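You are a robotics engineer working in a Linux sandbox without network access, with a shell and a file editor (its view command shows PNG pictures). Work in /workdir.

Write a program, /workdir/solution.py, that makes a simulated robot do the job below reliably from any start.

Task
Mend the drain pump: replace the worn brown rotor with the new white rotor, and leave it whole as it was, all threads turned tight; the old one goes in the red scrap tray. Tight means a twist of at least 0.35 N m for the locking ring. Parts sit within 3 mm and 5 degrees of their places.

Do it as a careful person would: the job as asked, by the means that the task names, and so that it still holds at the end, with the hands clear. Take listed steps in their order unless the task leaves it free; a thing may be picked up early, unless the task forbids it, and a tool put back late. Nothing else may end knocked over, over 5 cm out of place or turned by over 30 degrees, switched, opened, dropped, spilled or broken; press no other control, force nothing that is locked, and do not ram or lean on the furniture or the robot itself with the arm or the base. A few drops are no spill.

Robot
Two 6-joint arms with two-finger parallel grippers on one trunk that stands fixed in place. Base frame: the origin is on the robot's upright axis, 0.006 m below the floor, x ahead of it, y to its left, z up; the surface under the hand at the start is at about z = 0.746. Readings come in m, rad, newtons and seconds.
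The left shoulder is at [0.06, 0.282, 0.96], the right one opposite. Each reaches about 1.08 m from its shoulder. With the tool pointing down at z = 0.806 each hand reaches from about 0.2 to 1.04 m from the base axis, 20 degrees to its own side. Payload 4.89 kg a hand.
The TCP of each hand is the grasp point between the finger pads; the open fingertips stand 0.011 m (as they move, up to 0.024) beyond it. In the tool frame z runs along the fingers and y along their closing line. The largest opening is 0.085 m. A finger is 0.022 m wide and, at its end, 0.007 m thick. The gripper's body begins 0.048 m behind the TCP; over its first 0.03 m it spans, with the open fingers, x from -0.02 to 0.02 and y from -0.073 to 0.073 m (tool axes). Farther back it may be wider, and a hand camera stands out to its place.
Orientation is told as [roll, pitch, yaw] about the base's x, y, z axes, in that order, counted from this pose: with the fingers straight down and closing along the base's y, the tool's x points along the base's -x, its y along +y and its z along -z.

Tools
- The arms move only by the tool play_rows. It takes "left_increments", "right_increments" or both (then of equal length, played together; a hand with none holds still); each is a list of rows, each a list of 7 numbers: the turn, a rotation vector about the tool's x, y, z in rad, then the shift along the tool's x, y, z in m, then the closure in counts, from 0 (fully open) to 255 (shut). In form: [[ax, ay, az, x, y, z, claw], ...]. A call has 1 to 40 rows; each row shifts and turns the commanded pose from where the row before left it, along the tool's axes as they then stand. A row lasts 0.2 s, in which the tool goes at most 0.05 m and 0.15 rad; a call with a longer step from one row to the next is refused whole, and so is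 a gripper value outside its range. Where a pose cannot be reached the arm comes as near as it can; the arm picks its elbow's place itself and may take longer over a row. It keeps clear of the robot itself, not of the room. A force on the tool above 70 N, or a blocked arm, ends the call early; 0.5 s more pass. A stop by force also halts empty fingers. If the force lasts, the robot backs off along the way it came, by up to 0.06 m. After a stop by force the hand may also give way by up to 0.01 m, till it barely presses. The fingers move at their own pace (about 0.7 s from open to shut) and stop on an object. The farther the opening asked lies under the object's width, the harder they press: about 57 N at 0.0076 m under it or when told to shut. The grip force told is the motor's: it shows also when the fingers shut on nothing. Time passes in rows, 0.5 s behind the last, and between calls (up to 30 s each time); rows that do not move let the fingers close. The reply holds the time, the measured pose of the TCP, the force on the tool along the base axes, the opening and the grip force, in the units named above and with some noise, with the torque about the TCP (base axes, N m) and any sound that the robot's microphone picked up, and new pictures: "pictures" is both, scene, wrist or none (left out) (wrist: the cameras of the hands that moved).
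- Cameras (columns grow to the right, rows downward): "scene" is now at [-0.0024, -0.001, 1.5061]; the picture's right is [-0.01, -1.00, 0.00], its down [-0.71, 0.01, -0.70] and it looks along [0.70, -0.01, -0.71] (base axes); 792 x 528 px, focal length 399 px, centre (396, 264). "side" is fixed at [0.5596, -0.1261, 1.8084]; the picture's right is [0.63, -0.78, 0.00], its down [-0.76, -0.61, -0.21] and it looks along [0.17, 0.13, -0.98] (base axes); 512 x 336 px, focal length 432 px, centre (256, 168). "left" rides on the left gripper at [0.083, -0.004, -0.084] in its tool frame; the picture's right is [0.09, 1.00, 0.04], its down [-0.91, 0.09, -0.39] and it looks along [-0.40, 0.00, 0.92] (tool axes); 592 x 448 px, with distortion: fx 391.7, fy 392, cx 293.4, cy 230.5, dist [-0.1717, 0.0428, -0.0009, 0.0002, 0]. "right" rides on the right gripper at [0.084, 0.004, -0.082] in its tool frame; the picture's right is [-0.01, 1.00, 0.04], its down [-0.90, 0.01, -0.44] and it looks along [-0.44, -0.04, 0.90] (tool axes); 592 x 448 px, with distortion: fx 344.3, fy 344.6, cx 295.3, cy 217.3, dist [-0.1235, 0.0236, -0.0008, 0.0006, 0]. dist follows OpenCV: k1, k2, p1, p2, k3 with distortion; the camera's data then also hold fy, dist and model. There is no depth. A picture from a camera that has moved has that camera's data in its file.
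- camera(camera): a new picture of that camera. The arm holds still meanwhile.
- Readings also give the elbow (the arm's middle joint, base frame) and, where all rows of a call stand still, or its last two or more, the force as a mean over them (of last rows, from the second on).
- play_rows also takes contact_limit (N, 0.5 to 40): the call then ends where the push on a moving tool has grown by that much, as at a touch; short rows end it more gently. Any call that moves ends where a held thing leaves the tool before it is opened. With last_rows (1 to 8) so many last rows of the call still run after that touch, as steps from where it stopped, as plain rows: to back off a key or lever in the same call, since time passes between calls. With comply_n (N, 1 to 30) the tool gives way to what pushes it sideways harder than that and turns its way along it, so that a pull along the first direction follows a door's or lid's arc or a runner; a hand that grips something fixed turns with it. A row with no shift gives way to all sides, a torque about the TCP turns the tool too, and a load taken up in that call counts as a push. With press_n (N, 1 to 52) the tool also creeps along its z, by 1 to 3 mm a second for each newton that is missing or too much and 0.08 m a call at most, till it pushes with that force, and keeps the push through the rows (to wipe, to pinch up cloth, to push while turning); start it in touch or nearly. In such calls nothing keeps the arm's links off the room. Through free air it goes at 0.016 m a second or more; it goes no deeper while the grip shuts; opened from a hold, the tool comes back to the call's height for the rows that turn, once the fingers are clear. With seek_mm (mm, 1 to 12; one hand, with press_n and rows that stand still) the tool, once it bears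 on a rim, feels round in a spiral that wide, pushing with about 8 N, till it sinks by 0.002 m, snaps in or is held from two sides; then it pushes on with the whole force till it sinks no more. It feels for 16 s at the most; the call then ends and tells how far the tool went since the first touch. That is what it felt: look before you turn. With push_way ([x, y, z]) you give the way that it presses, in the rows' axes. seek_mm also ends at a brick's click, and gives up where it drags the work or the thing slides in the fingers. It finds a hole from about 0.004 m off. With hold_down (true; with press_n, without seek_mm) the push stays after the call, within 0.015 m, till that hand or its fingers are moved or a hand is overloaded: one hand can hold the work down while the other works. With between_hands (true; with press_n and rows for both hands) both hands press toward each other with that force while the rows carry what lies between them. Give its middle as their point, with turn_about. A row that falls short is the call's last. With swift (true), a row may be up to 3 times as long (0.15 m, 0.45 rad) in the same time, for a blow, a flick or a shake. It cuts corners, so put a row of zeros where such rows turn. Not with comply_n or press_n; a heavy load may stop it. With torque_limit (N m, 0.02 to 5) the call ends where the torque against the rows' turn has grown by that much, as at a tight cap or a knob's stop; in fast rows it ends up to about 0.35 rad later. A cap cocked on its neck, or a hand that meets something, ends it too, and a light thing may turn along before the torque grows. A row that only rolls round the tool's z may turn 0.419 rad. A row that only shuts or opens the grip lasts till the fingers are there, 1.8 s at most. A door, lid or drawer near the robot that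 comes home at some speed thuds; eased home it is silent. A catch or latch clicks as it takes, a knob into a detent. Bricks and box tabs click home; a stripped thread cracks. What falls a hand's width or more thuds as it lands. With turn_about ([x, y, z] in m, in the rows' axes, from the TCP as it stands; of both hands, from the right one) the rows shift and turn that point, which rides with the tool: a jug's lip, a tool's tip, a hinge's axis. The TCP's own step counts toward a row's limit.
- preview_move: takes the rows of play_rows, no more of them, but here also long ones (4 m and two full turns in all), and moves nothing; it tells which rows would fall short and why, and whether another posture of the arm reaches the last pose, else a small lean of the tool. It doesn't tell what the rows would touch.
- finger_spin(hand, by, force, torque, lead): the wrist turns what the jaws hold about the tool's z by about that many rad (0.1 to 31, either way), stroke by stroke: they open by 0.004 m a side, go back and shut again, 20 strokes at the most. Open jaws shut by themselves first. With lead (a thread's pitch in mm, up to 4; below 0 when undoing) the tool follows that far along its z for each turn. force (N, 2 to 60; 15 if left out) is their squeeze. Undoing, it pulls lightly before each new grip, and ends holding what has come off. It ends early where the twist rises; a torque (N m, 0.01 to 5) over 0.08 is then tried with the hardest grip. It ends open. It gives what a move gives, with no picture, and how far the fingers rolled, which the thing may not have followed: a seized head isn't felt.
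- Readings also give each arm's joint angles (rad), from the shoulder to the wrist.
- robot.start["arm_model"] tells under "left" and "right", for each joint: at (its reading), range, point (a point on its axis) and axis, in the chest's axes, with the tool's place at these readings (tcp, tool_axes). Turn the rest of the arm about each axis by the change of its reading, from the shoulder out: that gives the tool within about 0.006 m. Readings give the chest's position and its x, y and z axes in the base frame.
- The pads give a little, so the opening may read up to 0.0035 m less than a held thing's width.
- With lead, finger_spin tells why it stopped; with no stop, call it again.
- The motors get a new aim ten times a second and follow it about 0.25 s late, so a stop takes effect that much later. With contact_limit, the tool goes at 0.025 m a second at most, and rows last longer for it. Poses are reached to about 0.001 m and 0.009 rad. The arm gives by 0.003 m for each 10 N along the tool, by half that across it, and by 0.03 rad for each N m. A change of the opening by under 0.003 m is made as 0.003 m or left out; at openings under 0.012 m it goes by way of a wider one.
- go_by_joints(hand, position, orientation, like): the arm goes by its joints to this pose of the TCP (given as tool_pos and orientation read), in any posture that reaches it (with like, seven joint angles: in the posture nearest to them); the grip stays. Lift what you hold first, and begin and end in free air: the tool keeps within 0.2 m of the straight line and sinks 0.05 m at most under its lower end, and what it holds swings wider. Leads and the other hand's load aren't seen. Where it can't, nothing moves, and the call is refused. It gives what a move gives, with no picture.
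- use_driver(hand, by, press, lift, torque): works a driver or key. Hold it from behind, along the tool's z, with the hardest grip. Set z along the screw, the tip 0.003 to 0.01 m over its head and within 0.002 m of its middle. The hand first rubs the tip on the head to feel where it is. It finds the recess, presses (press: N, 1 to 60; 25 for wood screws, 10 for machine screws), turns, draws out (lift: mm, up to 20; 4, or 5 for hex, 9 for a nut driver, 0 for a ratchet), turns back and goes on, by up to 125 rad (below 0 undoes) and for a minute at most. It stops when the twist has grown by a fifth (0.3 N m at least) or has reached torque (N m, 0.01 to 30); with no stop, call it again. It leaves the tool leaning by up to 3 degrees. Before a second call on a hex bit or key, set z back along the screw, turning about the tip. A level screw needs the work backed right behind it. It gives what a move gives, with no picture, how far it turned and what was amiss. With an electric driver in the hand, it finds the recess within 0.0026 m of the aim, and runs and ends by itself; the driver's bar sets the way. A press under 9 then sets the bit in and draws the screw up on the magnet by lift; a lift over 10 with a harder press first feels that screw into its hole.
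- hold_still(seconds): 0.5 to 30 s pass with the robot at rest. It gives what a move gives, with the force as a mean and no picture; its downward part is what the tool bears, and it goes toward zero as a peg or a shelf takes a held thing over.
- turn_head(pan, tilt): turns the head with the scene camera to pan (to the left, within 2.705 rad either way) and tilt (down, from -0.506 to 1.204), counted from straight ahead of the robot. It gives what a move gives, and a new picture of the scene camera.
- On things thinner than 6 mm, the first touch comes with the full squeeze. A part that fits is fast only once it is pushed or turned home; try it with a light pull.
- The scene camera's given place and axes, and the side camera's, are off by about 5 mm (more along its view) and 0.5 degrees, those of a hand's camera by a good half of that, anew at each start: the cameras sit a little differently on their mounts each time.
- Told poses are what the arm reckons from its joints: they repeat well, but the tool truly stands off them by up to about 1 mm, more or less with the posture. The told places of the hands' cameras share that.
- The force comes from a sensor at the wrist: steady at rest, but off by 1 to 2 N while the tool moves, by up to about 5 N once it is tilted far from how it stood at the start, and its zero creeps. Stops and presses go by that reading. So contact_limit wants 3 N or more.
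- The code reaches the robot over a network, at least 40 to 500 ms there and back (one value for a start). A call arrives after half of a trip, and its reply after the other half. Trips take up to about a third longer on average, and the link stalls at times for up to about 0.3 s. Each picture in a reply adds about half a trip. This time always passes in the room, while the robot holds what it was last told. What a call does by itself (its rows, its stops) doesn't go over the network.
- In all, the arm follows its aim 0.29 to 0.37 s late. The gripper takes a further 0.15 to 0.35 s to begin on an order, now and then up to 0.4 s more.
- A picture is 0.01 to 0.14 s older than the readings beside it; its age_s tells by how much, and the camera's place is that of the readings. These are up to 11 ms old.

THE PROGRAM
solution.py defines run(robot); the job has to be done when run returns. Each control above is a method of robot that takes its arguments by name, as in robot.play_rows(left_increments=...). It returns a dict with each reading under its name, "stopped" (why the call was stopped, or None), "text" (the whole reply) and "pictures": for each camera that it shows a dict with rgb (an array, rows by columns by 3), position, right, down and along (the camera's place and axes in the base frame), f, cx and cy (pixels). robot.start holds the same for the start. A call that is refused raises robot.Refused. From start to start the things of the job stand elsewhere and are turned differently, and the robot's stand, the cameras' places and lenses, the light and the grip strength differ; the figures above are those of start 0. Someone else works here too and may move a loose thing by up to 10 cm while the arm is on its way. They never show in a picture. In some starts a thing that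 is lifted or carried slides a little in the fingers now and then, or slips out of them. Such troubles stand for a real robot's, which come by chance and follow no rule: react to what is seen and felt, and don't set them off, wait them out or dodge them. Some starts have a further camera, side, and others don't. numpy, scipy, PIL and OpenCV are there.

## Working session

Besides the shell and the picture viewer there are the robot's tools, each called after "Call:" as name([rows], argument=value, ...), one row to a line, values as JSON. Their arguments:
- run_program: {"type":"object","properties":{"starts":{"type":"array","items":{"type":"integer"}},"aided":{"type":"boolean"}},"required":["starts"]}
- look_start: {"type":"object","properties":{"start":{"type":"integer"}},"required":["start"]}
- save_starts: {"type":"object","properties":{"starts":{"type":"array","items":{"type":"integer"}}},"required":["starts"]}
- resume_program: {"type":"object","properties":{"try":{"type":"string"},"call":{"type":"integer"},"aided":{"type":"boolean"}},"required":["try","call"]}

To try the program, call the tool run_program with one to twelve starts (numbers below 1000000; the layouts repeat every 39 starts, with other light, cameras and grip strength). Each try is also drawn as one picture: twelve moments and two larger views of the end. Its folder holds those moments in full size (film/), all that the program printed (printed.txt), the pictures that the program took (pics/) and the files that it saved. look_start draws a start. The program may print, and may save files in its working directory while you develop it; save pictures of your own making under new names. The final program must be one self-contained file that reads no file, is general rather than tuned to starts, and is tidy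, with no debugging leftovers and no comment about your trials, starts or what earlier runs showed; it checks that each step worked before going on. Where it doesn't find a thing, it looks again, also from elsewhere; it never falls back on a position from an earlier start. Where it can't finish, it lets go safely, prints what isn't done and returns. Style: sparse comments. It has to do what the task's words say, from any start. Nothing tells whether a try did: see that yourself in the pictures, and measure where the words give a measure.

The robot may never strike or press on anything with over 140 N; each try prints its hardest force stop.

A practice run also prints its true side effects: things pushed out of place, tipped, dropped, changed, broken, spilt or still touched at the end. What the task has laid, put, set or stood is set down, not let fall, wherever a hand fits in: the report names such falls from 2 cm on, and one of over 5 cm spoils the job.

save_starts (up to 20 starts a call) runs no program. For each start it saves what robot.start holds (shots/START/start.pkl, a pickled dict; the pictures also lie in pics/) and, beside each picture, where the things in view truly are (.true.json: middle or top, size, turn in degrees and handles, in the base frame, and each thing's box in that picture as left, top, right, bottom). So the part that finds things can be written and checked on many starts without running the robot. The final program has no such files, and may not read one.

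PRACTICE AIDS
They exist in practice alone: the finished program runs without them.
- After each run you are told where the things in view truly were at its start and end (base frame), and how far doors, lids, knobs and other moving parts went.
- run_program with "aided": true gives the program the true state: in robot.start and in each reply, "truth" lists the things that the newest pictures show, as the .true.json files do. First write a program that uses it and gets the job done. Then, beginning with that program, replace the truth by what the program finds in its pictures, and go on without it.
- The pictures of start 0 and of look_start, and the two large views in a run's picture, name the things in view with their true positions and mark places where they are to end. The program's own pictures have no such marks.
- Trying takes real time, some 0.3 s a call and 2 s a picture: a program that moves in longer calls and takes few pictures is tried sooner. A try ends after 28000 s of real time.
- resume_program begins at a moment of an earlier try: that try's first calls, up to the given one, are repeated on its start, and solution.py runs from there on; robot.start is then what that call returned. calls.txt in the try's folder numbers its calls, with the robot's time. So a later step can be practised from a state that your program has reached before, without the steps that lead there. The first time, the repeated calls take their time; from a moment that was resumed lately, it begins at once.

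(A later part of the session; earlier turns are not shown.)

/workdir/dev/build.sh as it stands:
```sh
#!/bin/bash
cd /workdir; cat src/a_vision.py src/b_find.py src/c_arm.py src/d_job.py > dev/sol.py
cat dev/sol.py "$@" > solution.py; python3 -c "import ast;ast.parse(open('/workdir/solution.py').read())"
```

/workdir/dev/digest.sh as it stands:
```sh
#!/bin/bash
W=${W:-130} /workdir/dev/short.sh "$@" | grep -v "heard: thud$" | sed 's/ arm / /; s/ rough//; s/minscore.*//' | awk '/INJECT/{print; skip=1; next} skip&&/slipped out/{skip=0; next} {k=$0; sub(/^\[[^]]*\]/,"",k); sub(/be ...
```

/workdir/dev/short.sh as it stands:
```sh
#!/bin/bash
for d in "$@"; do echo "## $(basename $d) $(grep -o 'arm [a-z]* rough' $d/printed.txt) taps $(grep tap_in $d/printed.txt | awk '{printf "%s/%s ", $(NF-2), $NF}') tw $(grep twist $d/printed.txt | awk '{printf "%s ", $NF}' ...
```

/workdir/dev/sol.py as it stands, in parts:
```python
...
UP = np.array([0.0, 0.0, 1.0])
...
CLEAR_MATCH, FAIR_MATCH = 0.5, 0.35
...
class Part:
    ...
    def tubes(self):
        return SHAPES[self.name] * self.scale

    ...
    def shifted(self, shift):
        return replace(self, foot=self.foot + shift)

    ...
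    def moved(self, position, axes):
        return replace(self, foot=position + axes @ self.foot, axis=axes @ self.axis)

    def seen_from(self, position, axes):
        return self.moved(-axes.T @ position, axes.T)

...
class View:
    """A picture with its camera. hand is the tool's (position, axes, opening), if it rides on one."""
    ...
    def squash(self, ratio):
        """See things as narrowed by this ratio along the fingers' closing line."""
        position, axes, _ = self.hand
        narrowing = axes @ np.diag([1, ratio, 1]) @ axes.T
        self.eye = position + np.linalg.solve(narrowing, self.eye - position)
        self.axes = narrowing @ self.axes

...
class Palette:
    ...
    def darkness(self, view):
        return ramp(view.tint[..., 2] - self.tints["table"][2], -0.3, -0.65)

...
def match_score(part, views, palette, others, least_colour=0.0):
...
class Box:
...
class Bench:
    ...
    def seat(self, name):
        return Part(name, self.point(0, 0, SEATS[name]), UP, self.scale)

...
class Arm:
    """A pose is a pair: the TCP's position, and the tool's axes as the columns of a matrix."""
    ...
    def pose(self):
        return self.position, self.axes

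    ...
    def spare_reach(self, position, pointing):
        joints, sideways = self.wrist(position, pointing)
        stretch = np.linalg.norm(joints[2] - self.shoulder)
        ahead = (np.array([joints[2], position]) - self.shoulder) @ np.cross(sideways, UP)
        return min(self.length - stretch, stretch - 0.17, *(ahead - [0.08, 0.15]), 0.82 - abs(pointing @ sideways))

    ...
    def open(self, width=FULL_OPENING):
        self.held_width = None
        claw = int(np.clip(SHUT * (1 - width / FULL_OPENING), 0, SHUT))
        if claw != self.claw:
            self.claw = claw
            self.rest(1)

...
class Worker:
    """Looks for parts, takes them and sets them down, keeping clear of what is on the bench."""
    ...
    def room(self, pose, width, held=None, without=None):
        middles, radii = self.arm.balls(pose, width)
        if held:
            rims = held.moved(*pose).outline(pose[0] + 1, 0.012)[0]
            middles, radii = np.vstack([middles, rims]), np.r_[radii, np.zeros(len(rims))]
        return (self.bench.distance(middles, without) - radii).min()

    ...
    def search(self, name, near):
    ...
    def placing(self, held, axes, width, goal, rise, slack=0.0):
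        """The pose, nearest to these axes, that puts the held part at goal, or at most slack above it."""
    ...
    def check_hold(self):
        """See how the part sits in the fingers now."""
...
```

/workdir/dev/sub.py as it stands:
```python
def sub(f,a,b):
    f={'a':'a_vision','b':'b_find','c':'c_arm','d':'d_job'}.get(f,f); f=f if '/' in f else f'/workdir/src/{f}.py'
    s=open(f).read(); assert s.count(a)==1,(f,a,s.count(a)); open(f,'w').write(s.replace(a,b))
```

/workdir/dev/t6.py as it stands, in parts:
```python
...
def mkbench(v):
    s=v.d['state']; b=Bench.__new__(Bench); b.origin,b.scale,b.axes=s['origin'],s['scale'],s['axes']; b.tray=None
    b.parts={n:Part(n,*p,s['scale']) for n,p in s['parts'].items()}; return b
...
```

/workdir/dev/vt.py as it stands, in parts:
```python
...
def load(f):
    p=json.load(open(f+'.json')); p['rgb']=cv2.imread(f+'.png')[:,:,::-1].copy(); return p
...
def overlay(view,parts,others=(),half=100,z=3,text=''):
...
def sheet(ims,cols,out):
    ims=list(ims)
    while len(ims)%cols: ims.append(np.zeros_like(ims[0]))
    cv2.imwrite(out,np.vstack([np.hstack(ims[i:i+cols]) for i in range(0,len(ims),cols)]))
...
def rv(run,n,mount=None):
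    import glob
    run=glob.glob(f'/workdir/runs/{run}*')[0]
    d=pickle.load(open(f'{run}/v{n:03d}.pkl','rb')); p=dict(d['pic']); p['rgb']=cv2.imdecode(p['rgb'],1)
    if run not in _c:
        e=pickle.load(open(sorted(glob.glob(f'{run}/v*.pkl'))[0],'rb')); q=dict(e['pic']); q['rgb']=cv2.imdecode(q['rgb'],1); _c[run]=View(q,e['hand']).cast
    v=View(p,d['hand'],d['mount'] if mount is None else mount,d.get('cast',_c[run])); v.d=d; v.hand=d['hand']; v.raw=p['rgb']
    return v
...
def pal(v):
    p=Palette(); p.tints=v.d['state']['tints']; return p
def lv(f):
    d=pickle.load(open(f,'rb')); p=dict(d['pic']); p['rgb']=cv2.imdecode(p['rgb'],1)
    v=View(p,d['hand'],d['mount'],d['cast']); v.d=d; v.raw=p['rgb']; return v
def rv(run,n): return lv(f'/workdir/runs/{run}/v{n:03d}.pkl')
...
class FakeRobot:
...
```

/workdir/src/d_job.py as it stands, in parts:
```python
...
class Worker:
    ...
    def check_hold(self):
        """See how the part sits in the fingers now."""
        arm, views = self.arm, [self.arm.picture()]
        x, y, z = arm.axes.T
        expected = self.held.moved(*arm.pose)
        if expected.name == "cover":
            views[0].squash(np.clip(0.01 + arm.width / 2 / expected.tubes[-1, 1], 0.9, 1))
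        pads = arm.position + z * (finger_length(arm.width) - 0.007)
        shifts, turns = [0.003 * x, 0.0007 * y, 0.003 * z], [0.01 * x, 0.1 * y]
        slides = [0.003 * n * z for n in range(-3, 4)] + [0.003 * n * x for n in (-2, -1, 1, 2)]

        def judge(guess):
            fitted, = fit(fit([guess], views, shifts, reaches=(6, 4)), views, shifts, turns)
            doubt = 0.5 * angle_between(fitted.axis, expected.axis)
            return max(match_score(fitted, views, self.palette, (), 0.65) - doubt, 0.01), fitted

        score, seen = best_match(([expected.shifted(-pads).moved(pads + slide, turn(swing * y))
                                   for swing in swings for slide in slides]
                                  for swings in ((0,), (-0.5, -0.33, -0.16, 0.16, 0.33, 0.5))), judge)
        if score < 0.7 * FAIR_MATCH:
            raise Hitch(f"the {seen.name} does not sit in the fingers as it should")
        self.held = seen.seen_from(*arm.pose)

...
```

View /workdir/tmp/a.png

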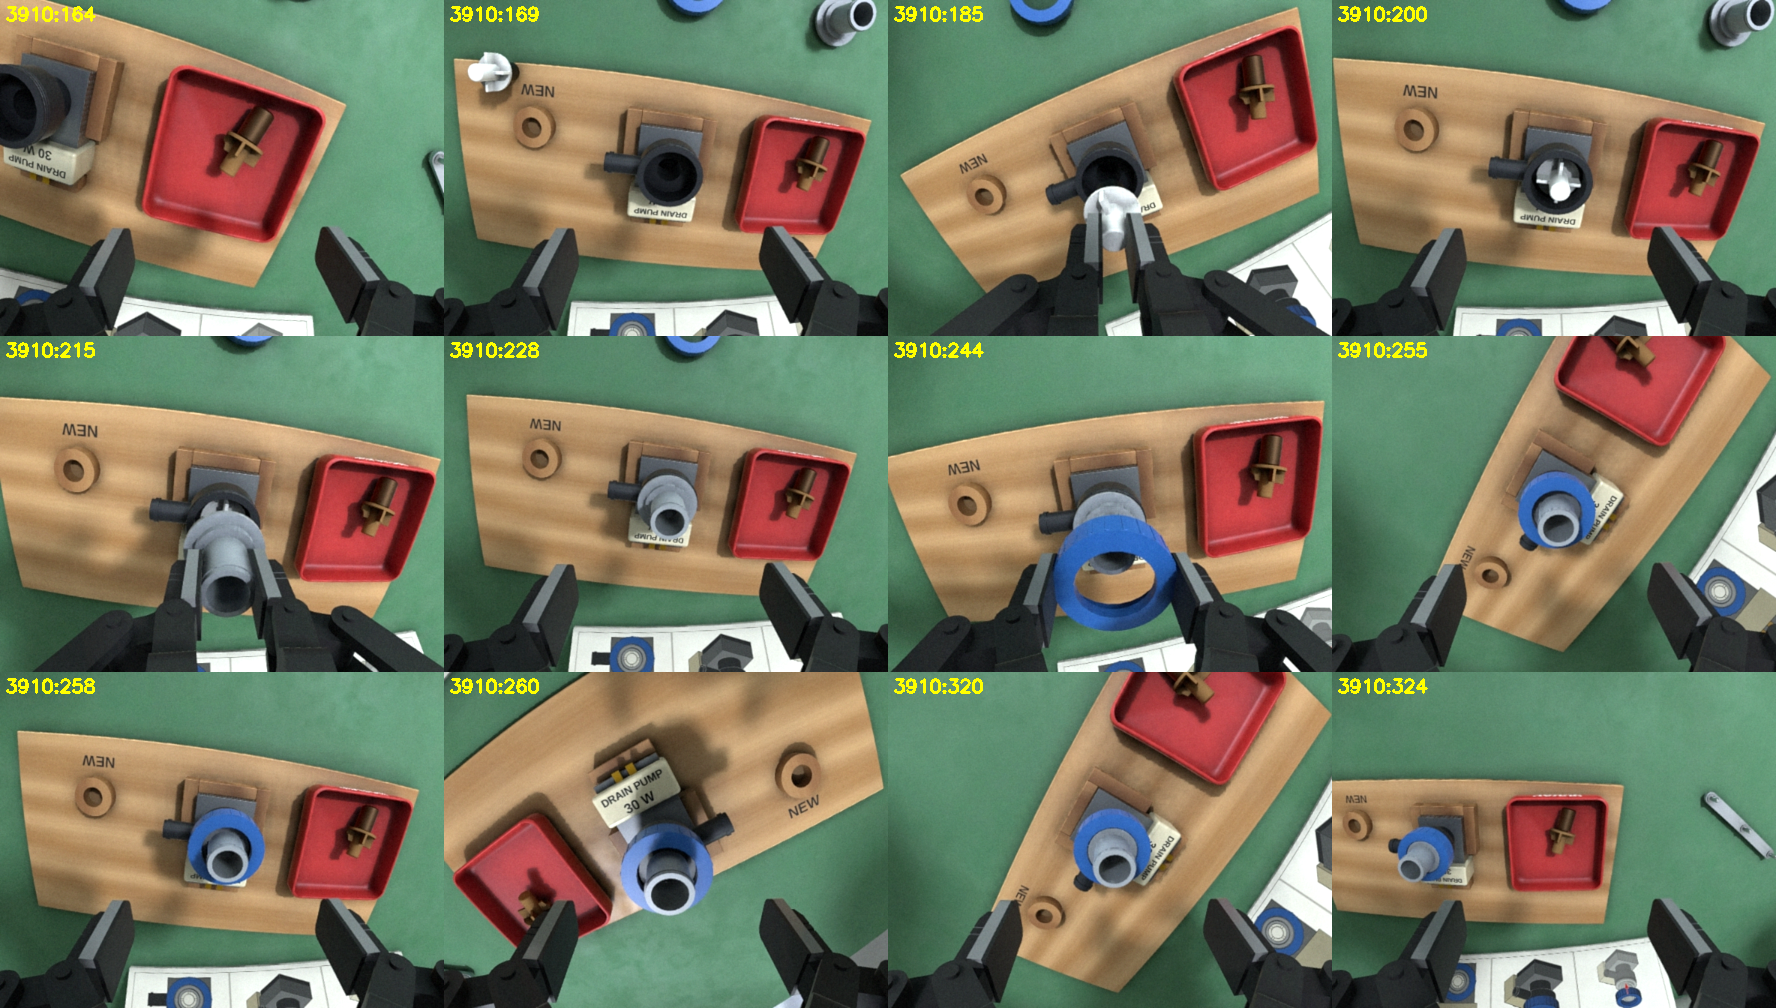

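Call:
run_program(starts=[3902,3904], aided=true)

```text
start 3902: the program ran to its end; ended at 659 s after 316 calls; force stops 0; side effects: none; picture: runs/042_start3902/film.png
truly, at the start (base frame, m): white rotor middle [0.909, -0.195, 0.783], turned 157.0 degrees; pump cover middle [0.81, -0.025, 0.843], turned -52.0 degrees; locking ring middle [0.81, -0.025, 0.828], turned -52.0 degrees; red scrap tray top [0.746, 0.112, 0.76], turned -71.0 degrees; red scrap tray middle [0.746, 0.112, 0.77], turned -71.0 degrees; long silver link middle [0.614, 0.452, 0.756], turned -121.0 degrees; pump motor middle [0.83, -0.021, 0.792], turned -52.0 degrees; pump work board middle [0.84, -0.001, 0.76], turned -52.0 degrees
truly, at the end (base frame, m): white rotor middle [0.81, -0.024, 0.812], turned 155.0 degrees; pump cover middle [0.81, -0.025, 0.843], turned -53.0 degrees; locking ring middle [0.81, -0.024, 0.828], turned 115.0 degrees; worn brown rotor middle [0.746, 0.111, 0.788], turned -51.0 degrees; red scrap tray top [0.747, 0.113, 0.76], turned -71.0 degrees; pump motor middle [0.83, -0.021, 0.792], turned -53.0 degrees; pump work board middle [0.84, -0.001, 0.76], turned -52.0 degrees; red scrap tray middle [0.747, 0.113, 0.77], turned -71.0 degrees; long silver link middle [0.614, 0.452, 0.756], turned -121.0 degrees

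start 3904: the program ran to its end; ended at 700 s after 377 calls; force stops 0; side effects: none; picture: runs/042_start3904/film.png
truly, at the start (base frame, m): white rotor middle [0.907, -0.257, 0.789], turned 156.0 degrees; pump cover middle [0.824, -0.107, 0.855], turned -47.0 degrees; locking ring middle [0.824, -0.107, 0.841], turned -139.0 degrees; red scrap tray top [0.732, 0.05, 0.763], turned -39.0 degrees; long silver link middle [0.587, 0.228, 0.758], turned -173.0 degrees; red scrap tray middle [0.732, 0.05, 0.773], turned -39.0 degrees
truly, at the end (base frame, m): white rotor middle [0.823, -0.106, 0.821], turned 12.0 degrees; pump cover middle [0.824, -0.107, 0.855], turned -51.0 degrees; locking ring middle [0.824, -0.107, 0.839], turned 176.0 degrees; worn brown rotor middle [0.737, 0.044, 0.793], turned -47.0 degrees; red scrap tray top [0.733, 0.05, 0.763], turned -39.0 degrees; pump motor middle [0.846, -0.102, 0.799], turned -48.0 degrees; pump work board middle [0.855, -0.078, 0.763], turned -48.0 degrees; red scrap tray middle [0.733, 0.05, 0.773], turned -39.0 degrees
```

```bash
cd /workdir && dev/digest.sh runs/042_* | cut -c1-200; grep "hold new\|took new\|survey" runs/042_start3902/printed.txt | sed 's/{.*//; s/survey.*| ring//' | cut -c1-215; echo;  grep "new rotor" runs/042_start3904/printed.txt | cut -c1-200; echo; grep -A60 "torque grew" runs/042_start3904/printed.txt | grep "spin" | cut -c1-160 | head -20
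```

```text
## 042_start3902 right taps -3.1/2 -3.6/2 -1.8/2  tw -0.0 0.29 0.28 0.26 0.43 0.53 0.63 0.59 0.48 0.62 0.79  
## 042_start3904 right taps -3.3/2 -5.0/2 -1.6/2  tw -0.06 0.41 0.64 0.69 0.51 0.6 0.49 0.42 0.46 0.36 0.4 0.38 0.3 0.31 0.39 0.5  
[  39.5 c15 v7]  mid [ 0.8099 -0.0244  0.8289] tilt 0.0  ERR [-0.1  0.6  0.9] truetilt 0 yaw -52.0 k 0.9329 mount [ 2.3  2.3 -0.5  0.8  2.1  2.3] yaw -52.0 
[ 325.1 c149 v47] took new rotor slant 0 tilt 0 roll 0.11 w 0.0132 0.0131 in hand [ 0.2  0.3 68.3] F [ 0.26 -0.57  0.16]
[ 327.5 c151 v48] hold new rotor mid [ 0.9093 -0.195   0.8139] tilt 0.8  ERR [ 0.3 -0.   0.9] truetilt 0 yaw 157.0 in hand [-0.6  0.2 68.5] [ 1.  -0.1] best 0.74 of 11 first [0.15, 0.58]
[ 332.8 c153 v49] hold new rotor mid [ 0.8087 -0.0245  0.8688] tilt 0.5  ERR [-0.3  0.5  1.8] truetilt 1 yaw 157.0 in hand [ 0.3  0.2 67.1] [ 1.1 -0.1] best 0.6 of 77 first [0.12, 0.34]

[  35.0 c15 v7] survey cover mid [ 0.8233 -0.1076  0.8547] tilt 0.0  ERR [-0.7 -0.6 -0.3] truetilt 0 yaw -47.0 | ring mid [ 0.8233 -0.1075  0.8399] tilt 0.0  ERR [-0.7 -0.5 -1.1] truetilt 0 yaw -139.0
[  35.0 c15 v7] == find the new rotor cpu 2.6
[  59.2 c25 v12] examine new rotor mid [ 0.9916 -0.238   0.7749] tilt 75.5  ERR [-0.4  0.  -1.1] truetilt 76 yaw -13.0 best 0.64 of 31 first [0.0, 0.0]
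[ 267.6 c138 v43] == put in the new rotor cpu 14.2
[ 284.1 c146 v47] examine new rotor mid [ 0.9916 -0.238   0.7748] tilt 75.6  ERR [-0.4  0.  -1.2] truetilt 76 yaw -13.0 best 0.63 of 1 first [0.63]
[ 299.7 c155 v50] took new rotor slant 80 tilt 15 roll -1.2 w 0.0143 0.0145 in hand [60.   0.3 25.5] F [1.05 0.06 0.11]
[ 301.8 c157 v51] hold new rotor mid [ 0.991  -0.2392  0.8062] tilt 76.4  ERR [-1.  -1.2  1.2] truetilt 76 yaw -13.0 in hand [61.3  0.1 23.3] [-56.6  -0.1] best 0.52 of 11 first [0.23, 0.43]
[ 314.4 c160 v52] hold new rotor mid [ 0.8021 -0.2957  0.7871] tilt 76.7  ERR [ 0.1 -0.7  0.1] truetilt 75 yaw 110.0 in hand [61.4  0.2 23.6] [-56.7  -0.1] best 0.49 of 77 first [0.26, 0.31]
[ 321.6 c163 v52] let go new rotor [ 0.829  -0.2855  0.7559] F [0.1 0.4 0.4]
[ 344.5 c174 v56] examine new rotor mid [ 0.8028 -0.3016  0.7629] tilt 75.1  ERR [-1.2 -0.6 -0.1] truetilt 76 yaw 109.0 best 0.7 of 3 first [0.19, 0.7]
[ 360.1 c181 v58] took new rotor slant 24 tilt 51 roll 2.7 w 0.0143 0.0145 in hand [25.   0.1 71.6] F [ 1.62 -0.67 -0.37]
[ 362.2 c183 v59] hold new rotor mid [ 0.8034 -0.3014  0.7923] tilt 75.4  ERR [-0.6 -0.4 -0.7] truetilt 76 yaw 108.0 in hand [24.8  0.6 72.4] [-23.4  -0.7] best 0.69 of 11 first [0.49, 0.68]
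[ 377.6 c186 v60] hold new rotor mid [ 0.8234 -0.1089  0.8828] tilt 0.4  ERR [ 0.4 -0.9  0.8] truetilt 0 yaw 31.0 in hand [25.4  1.  70.9] [-24.   -0.9] best 0.53 of 11 first [0.38, 0.52]
[ 392.1 c193 v60] let go new rotor [ 0.824  -0.1073  0.7918] F [-0.9   0.05  1.36]
[ 408.9 c200 v62] examine new rotor mid [ 0.8233 -0.1069  0.821 ] tilt 0.0  ERR [-0.7 -0.9 -0. ] truetilt 0 yaw 31.0 best 0.72 of 2 first [0.72, 0.72]
Done: the new rotor is in, the ring is tight (0.69 N m), the worn rotor is in the tray.

[ 600.0 c284 v80] spin 5.61 roll -2.326 [ 0.8227 -0.1071  0.8513] F [1.2 0.1 0.1] T [ 0.02  0.1  -0.24] 0.0597
[ 604.2 c287 v80] spin 0.03 roll -2.322 [ 0.8228 -0.1068  0.8512] F [-4.4 -2.2 21.5] T [0.04 0.17 0.57] 0.0597
[ 608.6 c292 v80] spin 0.03 roll -2.297 [ 0.823  -0.1068  0.8511] F [-4.5 -2.1 23.1] T [-0.13  0.36  0.79] 0.0597
[ 613.0 c297 v80] spin 0.03 roll -2.273 [ 0.8231 -0.1068  0.8509] F [-4.2 -2.4 21.9] T [-0.18  0.25  0.93] 0.0597
[ 617.4 c302 v80] spin 0.03 roll -2.235 [ 0.8232 -0.1069  0.8494] F [-4.  -1.9 18.6] T [-0.1   0.16  0.64] 0.0599
[ 621.8 c307 v80] spin 0.03 roll -2.206 [ 0.8233 -0.1069  0.8486] F [-1.  -1.4 17.6] T [-0.05  0.09  0.72] 0.0599
[ 626.2 c312 v80] spin 0.03 roll -2.177 [ 0.8235 -0.1072  0.8476] F [ 0.  -1.3 15.3] T [-0.1   0.13  0.64] 0.0599
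[ 630.6 c317 v80] spin 0.03 roll -2.141 [ 0.8234 -0.1069  0.8468] F [ 0.3 -1.6 14.8] T [-0.03  0.2   0.57] 0.0605
[ 635.0 c322 v80] spin 0.03 roll -2.112 [ 0.8232 -0.1071  0.8461] F [ 0.7 -1.  13. ] T [0.01 0.1  0.66] 0.0605
[ 639.3 c327 v80] spin 0.03 roll -2.084 [ 0.8234 -0.1071  0.8453] F [ 1.1 -1.2 10.9] T [-0.02  0.07  0.52] 0.0605
[ 643.7 c332 v80] spin 0.03 roll -2.049 [ 0.8234 -0.1072  0.8446] F [ 1.1 -1.1 11.2] T [0.   0.03 0.54] 0.0605
```

```bash
cd /workdir/dev && cat > t30.py <<'E'
from t6 import *
import sol
ref=rv('042_start3902',49); first=rv('042_start3902',48)
P,R,W=ref.d['hand']; cp=R.T@(ref.told_eye-P); cR=R.T@ref.told_axes
b=mkbench(ref); b.tray=Box(*ref.d['state']['tray'])
arm=Arm(FakeRobot(2),'right'); w=Worker(arm,b); w.palette=pal(ref)
held0=Part(*first.d['state']['held'],b.scale); goal=b.seat('new rotor')
ms=sol.match_score; log=[]
def spy(p,*a): r=ms(p,*a); log.append((round(float(r),2),p)); return r
sol.match_score=spy
ims=[]
for n in (186,235,270,273,275,277):
    p=load(f'/workdir/runs/041_start3902/pics/{n:03d}_right'); Rn=np.array([p[k] for k in('right','down','along')]).T@cR.T
    Rn=Rotation.from_matrix(Rn).as_matrix(); Pn=np.array(p['position'])-Rn@cp
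    if np.linalg.norm((Pn-b.origin)[:2])>0.02: continue
    v=View(p,(Pn,Rn,W),ref.mount,ref.cast); arm.position,arm.axes,arm.width=Pn,Rn,W; arm.picture=lambda:v
    w.held=held0; log.clear(); w.check_hold(); h=w.held
    print(n,'in hand',(h.foot*1000).round(1),np.degrees(h.axis[:2]).round(1),'placing',w.placing(h,Rn,W,goal,59*b.scale) is not None)
    seen=set()
    for s,q in sorted(log,key=lambda e:-e[0]):
        g=q.seen_from(Pn,Rn); key=(round(g.foot[2]*500),round(np.degrees(g.axis[0])/3))
        if key not in seen and len(seen)<5: seen.add(key); print('    ',s,(g.foot*1000).round(1),np.degrees(g.axis[0]).round(1))
    ims+=[overlay(v,[held0.moved(Pn,Rn)],half=70,z=3),overlay(v,[h.moved(Pn,Rn)],half=70,z=3)]
sheet(ims,4,'/workdir/tmp/a.png')
for dz in range(0,-9,-1):
    h=held0.shifted([0,0,dz/1000]); pose=goal.foot-R@h.foot,R; print(dz,round(w.room(pose,W+0.008,without='new rotor')*1000,1),end=' | ')
print('spare',arm.spare_reach(pose[0]+59*b.scale*UP,-UP))
E
./py t30.py
```

```text
186 in hand [-6.1  0.1 64.3] [13.7  0. ] placing False
     0.6 [-8.9  0.  63.9] 18.5
     0.59 [-6.1  0.1 64.3] 13.7
     0.58 [-9.4 -0.  65.3] 18.3
     0.53 [-13.8   0.3  63.3] 26.7
     0.52 [-10.5  -0.1  69.1] 16.9
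235 in hand [-6.  -0.2 64.2] [13.7 -0. ] placing False
     0.62 [-9.  -0.3 63.9] 18.8
     0.61 [-9.1 -0.3 65.1] 18.0
     0.6 [-6.  -0.2 64.2] 13.7
     0.58 [-6.7 -0.4 65.6] 13.6
     0.57 [-6.  -0.3 65.6] 12.6
270 in hand [ 0.1  0.4 66.5] [ 1.2 -0.1] placing True
     0.64 [-8.1  0.2 64.1] 17.8
     0.63 [-8.6  0.1 65.5] 17.4
     0.6 [-6.1  0.2 65. ] 13.6
     0.58 [-6.7  0.1 66.5] 13.5
     0.58 [-6.4  0.2 65.8] 13.6
0 0.9 | -1 -0.1 | -2 -1.1 | -3 -2.1 | -4 -3.1 | -5 -4.1 | -6 -5.1 | -7 -6.1 | -8 -7.1 | spare 0.05666819288396907
```

View /workdir/tmp/a.png

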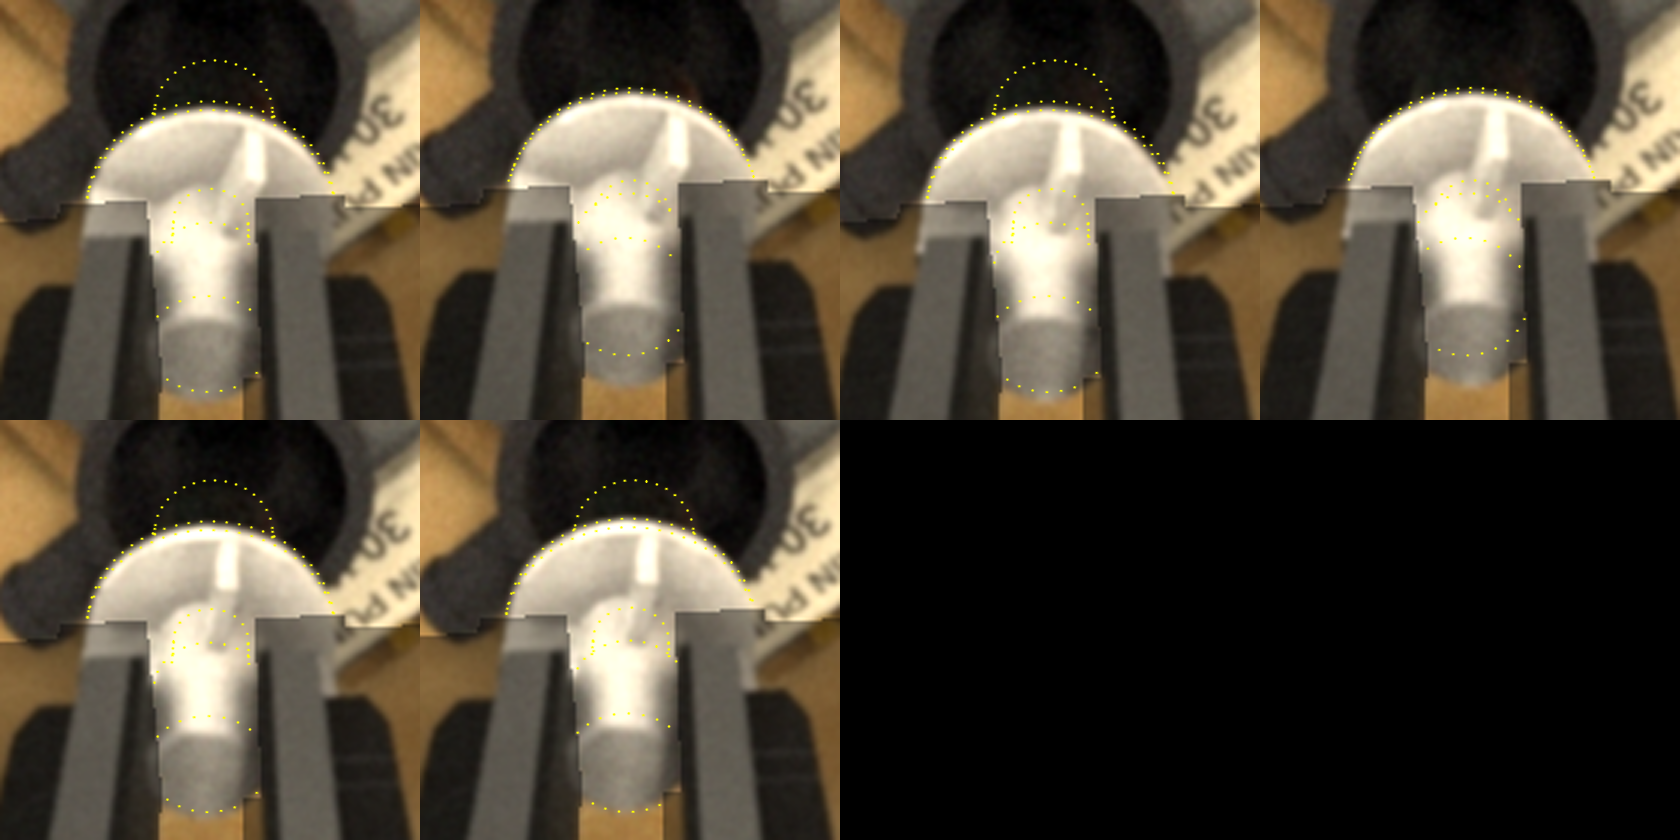

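```bash
cd /workdir/dev && cat > t31.py <<'E'
from t6 import *
import sol
arms={s:Arm(FakeRobot(2),s) for s in('left','right')}
ms=sol.best_match; log=[]
def spy(*a): r=ms(*a); log.append(r[0]); return r
sol.best_match=spy
rows=[]
for run in sorted(glob.glob('/workdir/runs/02[45]_*')+glob.glob('/workdir/runs/03[69]_*')+glob.glob('/workdir/runs/042_*')):
    for f in sorted(glob.glob(run+'/v*.pkl')):
        d=pickle.load(open(f,'rb'))
        if d['who'][0]!='check_hold' or d['state']['held'][0]!='new rotor' or 'white rotor' not in d['truth']: continue
        v=lv(f); b=mkbench(v); arm=arms['right']; arm.position,arm.axes,arm.width=d['hand']; arm.picture=lambda:v
        w=Worker(arm,b); w.palette=pal(v); w.held=Part(*d['state']['held'],b.scale)
        try: w.check_hold()
        except Hitch: print('hitch',f); continue
        q=w.held.moved(*arm.pose); t=d['truth']['white rotor']; e=(q.middle-t['centre'])*1000
        rows.append((np.linalg.norm((q.middle-b.origin)[:2])<0.02,np.hypot(*e[:2]),abs(e[2]),abs(np.degrees(q.tilt)-t['tilt']),-log[-1],f[14:-4]))
for over in (False,True):
    r=[x for x in rows if x[0]==over]; print('over pump' if over else 'elsewhere',len(r))
    for i,n in ((1,'xy'),(2,'z'),(3,'tilt'),(4,'-score')):
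        s=sorted(r,key=lambda x:-x[i]); print('  ',n,'mean %.2f'%np.mean([x[i] for x in r]),[round(float(x[i]),2) for x in s[:6]],s[0][-1])
E
./build.sh; ./py t31.py; cat > e6.py <<'E'
from sub import sub
sub('d','''            views[0].squash(np.clip(0.01 + arm.width / 2 / expected.tubes[-1, 1], 0.9, 1))
''','''            views[0].squash(np.clip(0.01 + arm.width / 2 / expected.tubes[-1, 1], 0.9, 1))
        if expected.name == "new rotor":
            # Its black magnet has no outline against the black housing.
            views[0].clear *= cv2.erode(self.palette.darkness(views[0]), np.ones((7, 7))) < 1
''')
E
./py e6.py; ./build.sh; echo AFTER; ./py t31.py; ./py t30.py | grep "in hand"
```

```text
elsewhere 71
   xy mean 0.79 [3.41, 1.9, 1.67, 1.58, 1.56, 1.43] 036_start41/v070
   z mean 1.05 [9.0, 8.37, 4.46, 3.8, 3.69, 3.62] 036_start41/v071
   tilt mean 2.44 [16.23, 16.15, 15.91, 15.56, 15.34, 14.7] 036_start41/v092
   -score mean -0.74 [-0.35, -0.49, -0.49, -0.5, -0.51, -0.51] 036_start58/v055
over pump 47
   xy mean 0.62 [1.99, 1.74, 1.51, 1.31, 1.03, 0.99] 024_start9/v050
   z mean 0.76 [1.84, 1.77, 1.69, 1.53, 1.5, 1.42] 042_start3902/v049
   tilt mean 1.52 [12.6, 11.39, 11.11, 10.95, 1.84, 1.47] 036_start41/v079
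   -score mean -0.59 [-0.45, -0.49, -0.5, -0.5, -0.5, -0.52] 025_start26/v051
AFTER
elsewhere 71
   xy mean 0.82 [3.41, 2.69, 1.94, 1.9, 1.67, 1.55] 036_start41/v070
   z mean 1.08 [9.0, 8.37, 7.01, 3.8, 3.69, 3.62] 036_start41/v071
   tilt mean 2.15 [16.49, 16.23, 16.15, 15.56, 15.25, 13.56] 036_start41/v051
   -score mean -0.75 [-0.29, -0.48, -0.49, -0.52, -0.53, -0.54] 036_start58/v055
over pump 47
   xy mean 0.77 [1.98, 1.85, 1.73, 1.65, 1.45, 1.34] 039_start9/v058
   z mean 1.13 [4.18, 4.05, 3.29, 2.06, 2.01, 1.88] 036_start41/v079
   tilt mean 1.33 [5.33, 5.14, 4.83, 4.28, 3.67, 3.42] 025_start24/v049
   -score mean -0.65 [-0.5, -0.51, -0.52, -0.52, -0.55, -0.55] 042_start3904/v060
186 in hand [ 0.5  0.2 66. ] [ 0.2 -0. ] placing True
235 in hand [ 0.6 -0.1 65.5] [ 0.7 -0. ] placing True
270 in hand [ 0.5  0.3 67.9] [-0.8 -0. ] placing True
```

```bash
cd /workdir/dev && cat > e7.py <<'E'
from sub import sub
sub('d','''        if expected.name == "new rotor":
            # Its black magnet has no outline against the black housing.
            views[0].clear *= cv2.erode(self.palette.darkness(views[0]), np.ones((7, 7))) < 1
''','''        lit = copy(views[0])
        if expected.name == "new rotor":
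            # Its black magnet shows next to no outline against the black housing.
            lit.clear = lit.clear * (cv2.erode(self.palette.darkness(lit), np.ones((7, 7))) < 1)
''')
sub('d','''match_score(fitted, views, self.palette, (), 0.65)''','''match_score(fitted, [lit], self.palette, (), 0.65)''')
sub('a','''from dataclasses import''','''from copy import copy
from dataclasses import''')
E
./py e7.py; ./build.sh; cat >> t31.py <<'E'
print([(x[-1],round(x[3])) for x in rows if x[3]>6])
E
./py t31.py;  ./py t30.py | grep "in hand"; grep "hold new\|took new" ../runs/036_start41/printed.txt | sed 's/first.*//; s/ mid.*\] tilt/ tilt/' | cut -c1-170
```

```text
elsewhere 71
   xy mean 0.89 [6.57, 3.41, 2.77, 1.9, 1.67, 1.58] 024_start12/v058
   z mean 1.07 [9.0, 8.37, 4.46, 3.8, 3.69, 3.67] 036_start41/v071
   tilt mean 2.21 [16.23, 16.15, 15.91, 15.56, 15.34, 13.73] 036_start41/v092
   -score mean -0.75 [-0.32, -0.49, -0.49, -0.52, -0.53, -0.54] 036_start58/v055
over pump 47
   xy mean 0.69 [1.99, 1.77, 1.74, 1.69, 1.59, 1.35] 024_start9/v050
   z mean 0.92 [4.26, 4.15, 3.53, 1.84, 1.69, 1.53] 036_start41/v079
   tilt mean 0.85 [5.2, 3.46, 3.37, 2.37, 1.84, 1.47] 036_start41/v079
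   -score mean -0.65 [-0.51, -0.51, -0.52, -0.53, -0.55, -0.55] 042_start3904/v060
[('036_start41/v050', 16), ('036_start41/v051', 16), ('036_start41/v070', 12), ('036_start41/v071', 12), ('036_start41/v081', 16), ('036_start41/v082', 15), ('036_start41/v092', 16), ('036_start41/v093', 14)]
186 in hand [ 0.6  0.2 66.1] [ 0. -0.] placing True
235 in hand [ 1.  -0.2 65.8] [-0.3  0. ] placing True
270 in hand [ 0.1  0.4 66.5] [ 1.2 -0.1] placing True
[ 295.3 c144 v46] took new rotor slant 0 tilt 0 roll 0.11 w 0.0133 0.013 in hand [ 0.5 -0.2 67.7] F [-0.14  0.55 -0.35]
[ 297.4 c146 v47] hold new rotor tilt 0.9  ERR [-0.5 -0.7 -0.3] truetilt 1 yaw 157.0 in hand [-0.1 -0.3 67.6] [0.6 0. ] best 0.77 of 11 
[ 302.2 c148 v48] hold new rotor tilt 12.4  ERR [ 0.1 -0.9  1.2] truetilt 1 yaw 157.0 in hand [-5.9 -0.4 65.7] [13.2  0. ] best 0.64 of 77 
[ 314.2 c153 v50] hold new rotor tilt 16.6  ERR [-0.8  0.   3.8] truetilt 1 yaw 159.0 in hand [-6.3 -0.1 63. ] [16.4  0. ] best 0.78 of 11 
[ 316.4 c155 v51] hold new rotor tilt 1.1  ERR [-0.4 -0.4  4.5] truetilt 17 yaw 158.0 in hand [-6.9 -0.1 62.6] [17.5  0. ] best 0.77 of 11 
[ 357.0 c180 v58] took new rotor slant 48 tilt 27 roll -0.01 w 0.0133 0.013 in hand [42.8  0.2 54.6] F [-1.07  1.25 -1.25]
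[ 359.1 c182 v59] hold new rotor tilt 77.2  ERR [-0.1 -0.8 -1.4] truetilt 76 yaw 124.0 in hand [42.4  0.2 56. ] [-44.1   0.1] best 0.59 of 11 
[ 364.7 c184 v60] hold new rotor tilt 1.6  ERR [ 0.7 -0.3  0.1] truetilt 1 yaw 161.0 in hand [42.1  0.1 55.5] [-42.8   0. ] best 0.54 of 11 
[ 397.5 c204 v66] took new rotor slant 0 tilt 0 roll 0.02 w 0.0133 0.013 in hand [ 0.3  0.  67.4] F [-0.02  0.69 -0.63]
[ 399.6 c206 v67] hold new rotor tilt 1.0  ERR [-0.3 -0.3  0.7] truetilt 1 yaw 161.0 in hand [-0.3 -0.2 67.5] [ 0.8 -0.1] best 0.74 of 11 
[ 405.4 c208 v68] hold new rotor tilt 12.0  ERR [-0.4 -0.4  1.8] truetilt 1 yaw 161.0 in hand [-5.1 -0.2 64.9] [12.6 -0.1] best 0.61 of 77 
[ 417.2 c213 v70] hold new rotor tilt 12.1  ERR [-3.3 -0.7  8.4] truetilt 0 yaw 149.0 in hand [-2.2 -0.4 59.2] [11.6 -0.1] best 0.81 of 11 
[ 419.2 c215 v71] hold new rotor tilt 0.0  ERR [-1.1 -0.2  9. ] truetilt 12 yaw 148.0 in hand [-2.4  0.2 58.7] [12. -0.] best 0.75 of 11 
[ 453.2 c236 v77] took new rotor slant 0 tilt 0 roll 0.04 w 0.0133 0.013 in hand [ 0.7  0.2 68.4] F [ 0.41  0.03 -0.3 ]
[ 455.2 c238 v78] hold new rotor tilt 0.8  ERR [-0.1 -0.9  0.4] truetilt 0 yaw 148.0 in hand [ 0.4 -0.1 68.1] [0.8 0.1] best 0.77 of 11 
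[ 460.6 c240 v79] hold new rotor tilt 12.6  ERR [-0.1 -0.1  1.4] truetilt 0 yaw 149.0 in hand [-5.2 -0.1 66. ] [12.9  0.1] best 0.6 of 77 
[ 472.3 c245 v81] hold new rotor tilt 16.1  ERR [-1.5 -0.8  3.6] truetilt 0 yaw 151.0 in hand [-5.5 -0.2 63.1] [16.   0.1] best 0.74 of 11 
[ 474.5 c247 v82] hold new rotor tilt 0.7  ERR [0.1 0.1 0.2] truetilt 16 yaw 150.0 in hand [-7.7 -0.  66.9] [16.5  0.1] best 0.7 of 11 
[ 510.7 c270 v88] took new rotor slant 0 tilt 0 roll 0.04 w 0.0129 0.013 in hand [ 0.1  0.3 67.8] F [ 0.18  0.77 -0.14]
[ 512.8 c272 v89] hold new rotor tilt 0.8  ERR [ 0.2 -0.7 -0.4] truetilt 1 yaw 151.0 in hand [-0.5  0.1 67.7] [ 0.7 -0.1] best 0.79 of 11 
[ 518.2 c274 v90] hold new rotor tilt 12.1  ERR [ 0.4 -0.9  1.2] truetilt 1 yaw 151.0 in hand [-6.  -0.2 66.4] [12.7 -0.1] best 0.66 of 77 
[ 530.0 c279 v92] hold new rotor tilt 16.2  ERR [-0.6  0.1  3.7] truetilt 0 yaw 154.0 in hand [-6.4  0.3 63.2] [15.8 -0.1] best 0.78 of 11 
[ 532.1 c281 v93] hold new rotor tilt 1.3  ERR [ 0.  -0.1  1.9] truetilt 16 yaw 153.0 in hand [-7.6  0.1 64.4] [16.9 -0.1] best 0.74 of 11 
[ 572.9 c305 v100] took new rotor slant 48 tilt 27 roll 0.02 w 0.0133 0.013 in hand [42.8 -0.6 53.8] F [-1.2   1.07 -0.35]
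[ 574.9 c307 v101] hold new rotor tilt 74.4  ERR [-0.2 -0.8  0.4] truetilt 76 yaw 118.0 in hand [41.7 -1.  54.5] [-42.2   0.5] best 0.49 of 77 
[ 582.6 c309 v102] hold new rotor tilt 1.5  ERR [ 0.5 -0.4  0.3] truetilt 2 yaw 154.0 in hand [42.  -1.  54.6] [-43.    0.7] best 0.55 of 11 
[ 617.3 c330 v108] took new rotor slant 0 tilt 0 roll 0.02 w 0.0133 0.013 in hand [-0.   0.4 68. ] F [0.41 0.59 0.38]
[ 619.4 c332 v109] hold new rotor tilt 0.7  ERR [-0.1 -0.4 -0.2] truetilt 1 yaw 155.0 in hand [-0.7  0.3 68.6] [ 0.9 -0.3] best 0.68 of 11 
[ 625.2 c334 v110] hold new rotor tilt 0.3  ERR [-0.  -0.7  0.7] truetilt 0 yaw 155.0 in hand [ 0.4  0.3 68. ] [ 0.5 -0.3] best 0.63 of 77 
```

```bash
cd /workdir && python3 - <<'E'
import re,glob,numpy as np
num=lambda s:np.array(s.split(),float)
n=0
for f in sorted(glob.glob('runs/0[1-4]*/printed.txt')):
    if int(f[5:8])<18: continue
    last=None
    for l in open(f):
        m=re.search(r'took (.*?) slant (\d+).*in hand \[(.*?)\]',l)
        if m: last=(num(m.group(3)),None); continue
        m=re.search(r'v(\d+)\] hold (.*?) mid .* tilt ([\d.]+)  ERR \[(.*?)\] truetilt (\d+).*in hand \[(.*?)\] \[(.*?)\] best ([\d.]+) of (\d+)',l)
        if m and last:
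            n+=1
            p=num(m.group(6)); a=num(m.group(7)); d=p-last[0]
            ok=abs(float(m.group(3))-int(m.group(5)))<3
            if ok and (abs(d[0])>3.5 or abs(d[2])>3.5 or (last[1] is not None and abs(a[0]-last[1][0])>4)):
                print(f[5:-12],m.group(1),m.group(2),d.round(0),None if last[1] is None else round(a[0]-last[1][0]),a[0],'of',m.group(9),end=' | ')
            last=(p,a)
print(n)
E
```

```text
025_start16 16 ring [ 0.  0. -5.] None 0.7 of 11 | 025_start16 17 ring [ 0. -0. -4.] 0 1.2 of 11 | 025_start16 25 cover [ 0.  0. -6.] None -0.2 of 11 | 025_start23 25 cover [-2. -0.  4.] None 2.5 of 11 | 025_start23 26 cover [ 2.  1. -4.] -2 0.3 of 11 | 026_start30 41 cover [ 0.  0. -6.] 0 0.9 of 11 | 026_start34 47 old rotor [-0.  0.  5.] None -0.6 of 11 | 026_start35 69 ring [-0. -0. -6.] 0 0.5 of 11 | 026_start38 49 new rotor [ 0. -0.  5.] 0 -0.4 of 11 | 039_start20 72 cover [-4. -1.  2.] None -47.2 of 11 | 039_start20 75 cover [-4.  0.  3.] -1 -46.9 of 11 | 039_start9 89 ring [-0.  1. -4.] 0 -0.1 of 11 | 776
```

```bash
cd /workdir/dev && cat > e8.py <<'E'
from sub import sub
sub('d','''        lit = copy(views[0])
        if expected.name == "new rotor":
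            # Its black magnet shows next to no outline against the black housing.
            lit.clear = lit.clear * (cv2.erode(self.palette.darkness(lit), np.ones((7, 7))) < 1)
''','')
sub('d','''match_score(fitted, [lit], self.palette, (), 0.65)''','''match_score(fitted, views, self.palette, (), 0.65)''')
sub('a','''from copy import copy
''','')
sub('d','''0.16, 0.33, 0.5))), judge)''','''0.16, 0.33, 0.5))), judge, 0.9 * FAIR_MATCH)''')
E
./py e8.py; sed -i "s/        v=lv(f); b=mkbench(v); arm/        if '036_start41' in f and 0.15<d['state']['held'][2][0]<0.4: continue\n        v=lv(f); b=mkbench(v); arm/" t31.py; ./build.sh; ./py t31.py;  ./py t30.py | grep -A1 "in hand"; sed -i 's/\[0.01 \* x, 0.1 \* y\]/[0.01 * x, 0.04 * y]/' ../src/d_job.py; ./build.sh; echo PRIOR .04; ./py t31.py;  ./py t30.py | grep -A1 "in hand"
```

```text
elsewhere 63
   xy mean 0.80 [2.53, 2.39, 1.9, 1.58, 1.56, 1.43] 024_start12/v059
   z mean 0.61 [1.72, 1.67, 1.61, 1.52, 1.5, 1.44] 024_start29/v046
   tilt mean 0.55 [1.59, 1.39, 1.32, 1.21, 1.19, 0.95] 025_start17/v049
   -score mean -0.74 [-0.35, -0.39, -0.46, -0.48, -0.48, -0.51] 036_start58/v055
over pump 47
   xy mean 0.69 [1.99, 1.77, 1.74, 1.69, 1.59, 1.51] 024_start9/v050
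   z mean 0.91 [4.26, 4.15, 3.53, 1.84, 1.69, 1.53] 036_start41/v079
   tilt mean 0.80 [5.2, 3.46, 3.37, 1.84, 1.47, 1.3] 036_start41/v079
   -score mean -0.59 [-0.45, -0.47, -0.47, -0.49, -0.49, -0.5] 025_start26/v051
[]
186 in hand [ 0.6  0.2 66.1] [ 0. -0.] placing True
     0.43 [ 0.6  0.2 66.1] 0.0
--
235 in hand [ 1.  -0.2 65.8] [-0.3  0. ] placing True
     0.45 [ 1.  -0.2 65.8] -0.3
--
270 in hand [ 0.1  0.4 66.5] [ 1.2 -0.1] placing True
     0.5 [ 0.1  0.4 66.5] 1.2
PRIOR .04
elsewhere 63
   xy mean 0.80 [2.59, 1.9, 1.66, 1.52, 1.46, 1.37] 024_start12/v059
   z mean 0.59 [2.24, 1.74, 1.7, 1.62, 1.46, 1.27] 036_start41/v101
   tilt mean 0.54 [1.61, 1.52, 1.24, 1.0, 0.98, 0.96] 042_start3904/v052
   -score mean -0.74 [-0.34, -0.4, -0.47, -0.48, -0.49, -0.51] 036_start58/v055
over pump 47
   xy mean 0.63 [1.99, 1.69, 1.53, 1.53, 1.03, 1.0] 024_start9/v050
   z mean 0.75 [1.81, 1.72, 1.53, 1.53, 1.44, 1.43] 042_start3902/v049
   tilt mean 0.53 [1.52, 1.05, 0.91, 0.9, 0.89, 0.81] 025_start17/v050
   -score mean -0.59 [-0.44, -0.44, -0.47, -0.48, -0.49, -0.49] 036_start41/v079
[]
186 in hand [ 0.6  0.2 66.1] [ 0.1 -0. ] placing True
     0.45 [ 0.6  0.2 66.1] 0.1
--
235 in hand [ 0.7 -0.2 66.4] [-0.4 -0. ] placing True
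     0.46 [ 0.7 -0.2 66.4] -0.4
--
270 in hand [ 0.4  0.4 66.4] [ 0.7 -0.1] placing True
     0.46 [ 0.4  0.4 66.4] 0.7
```

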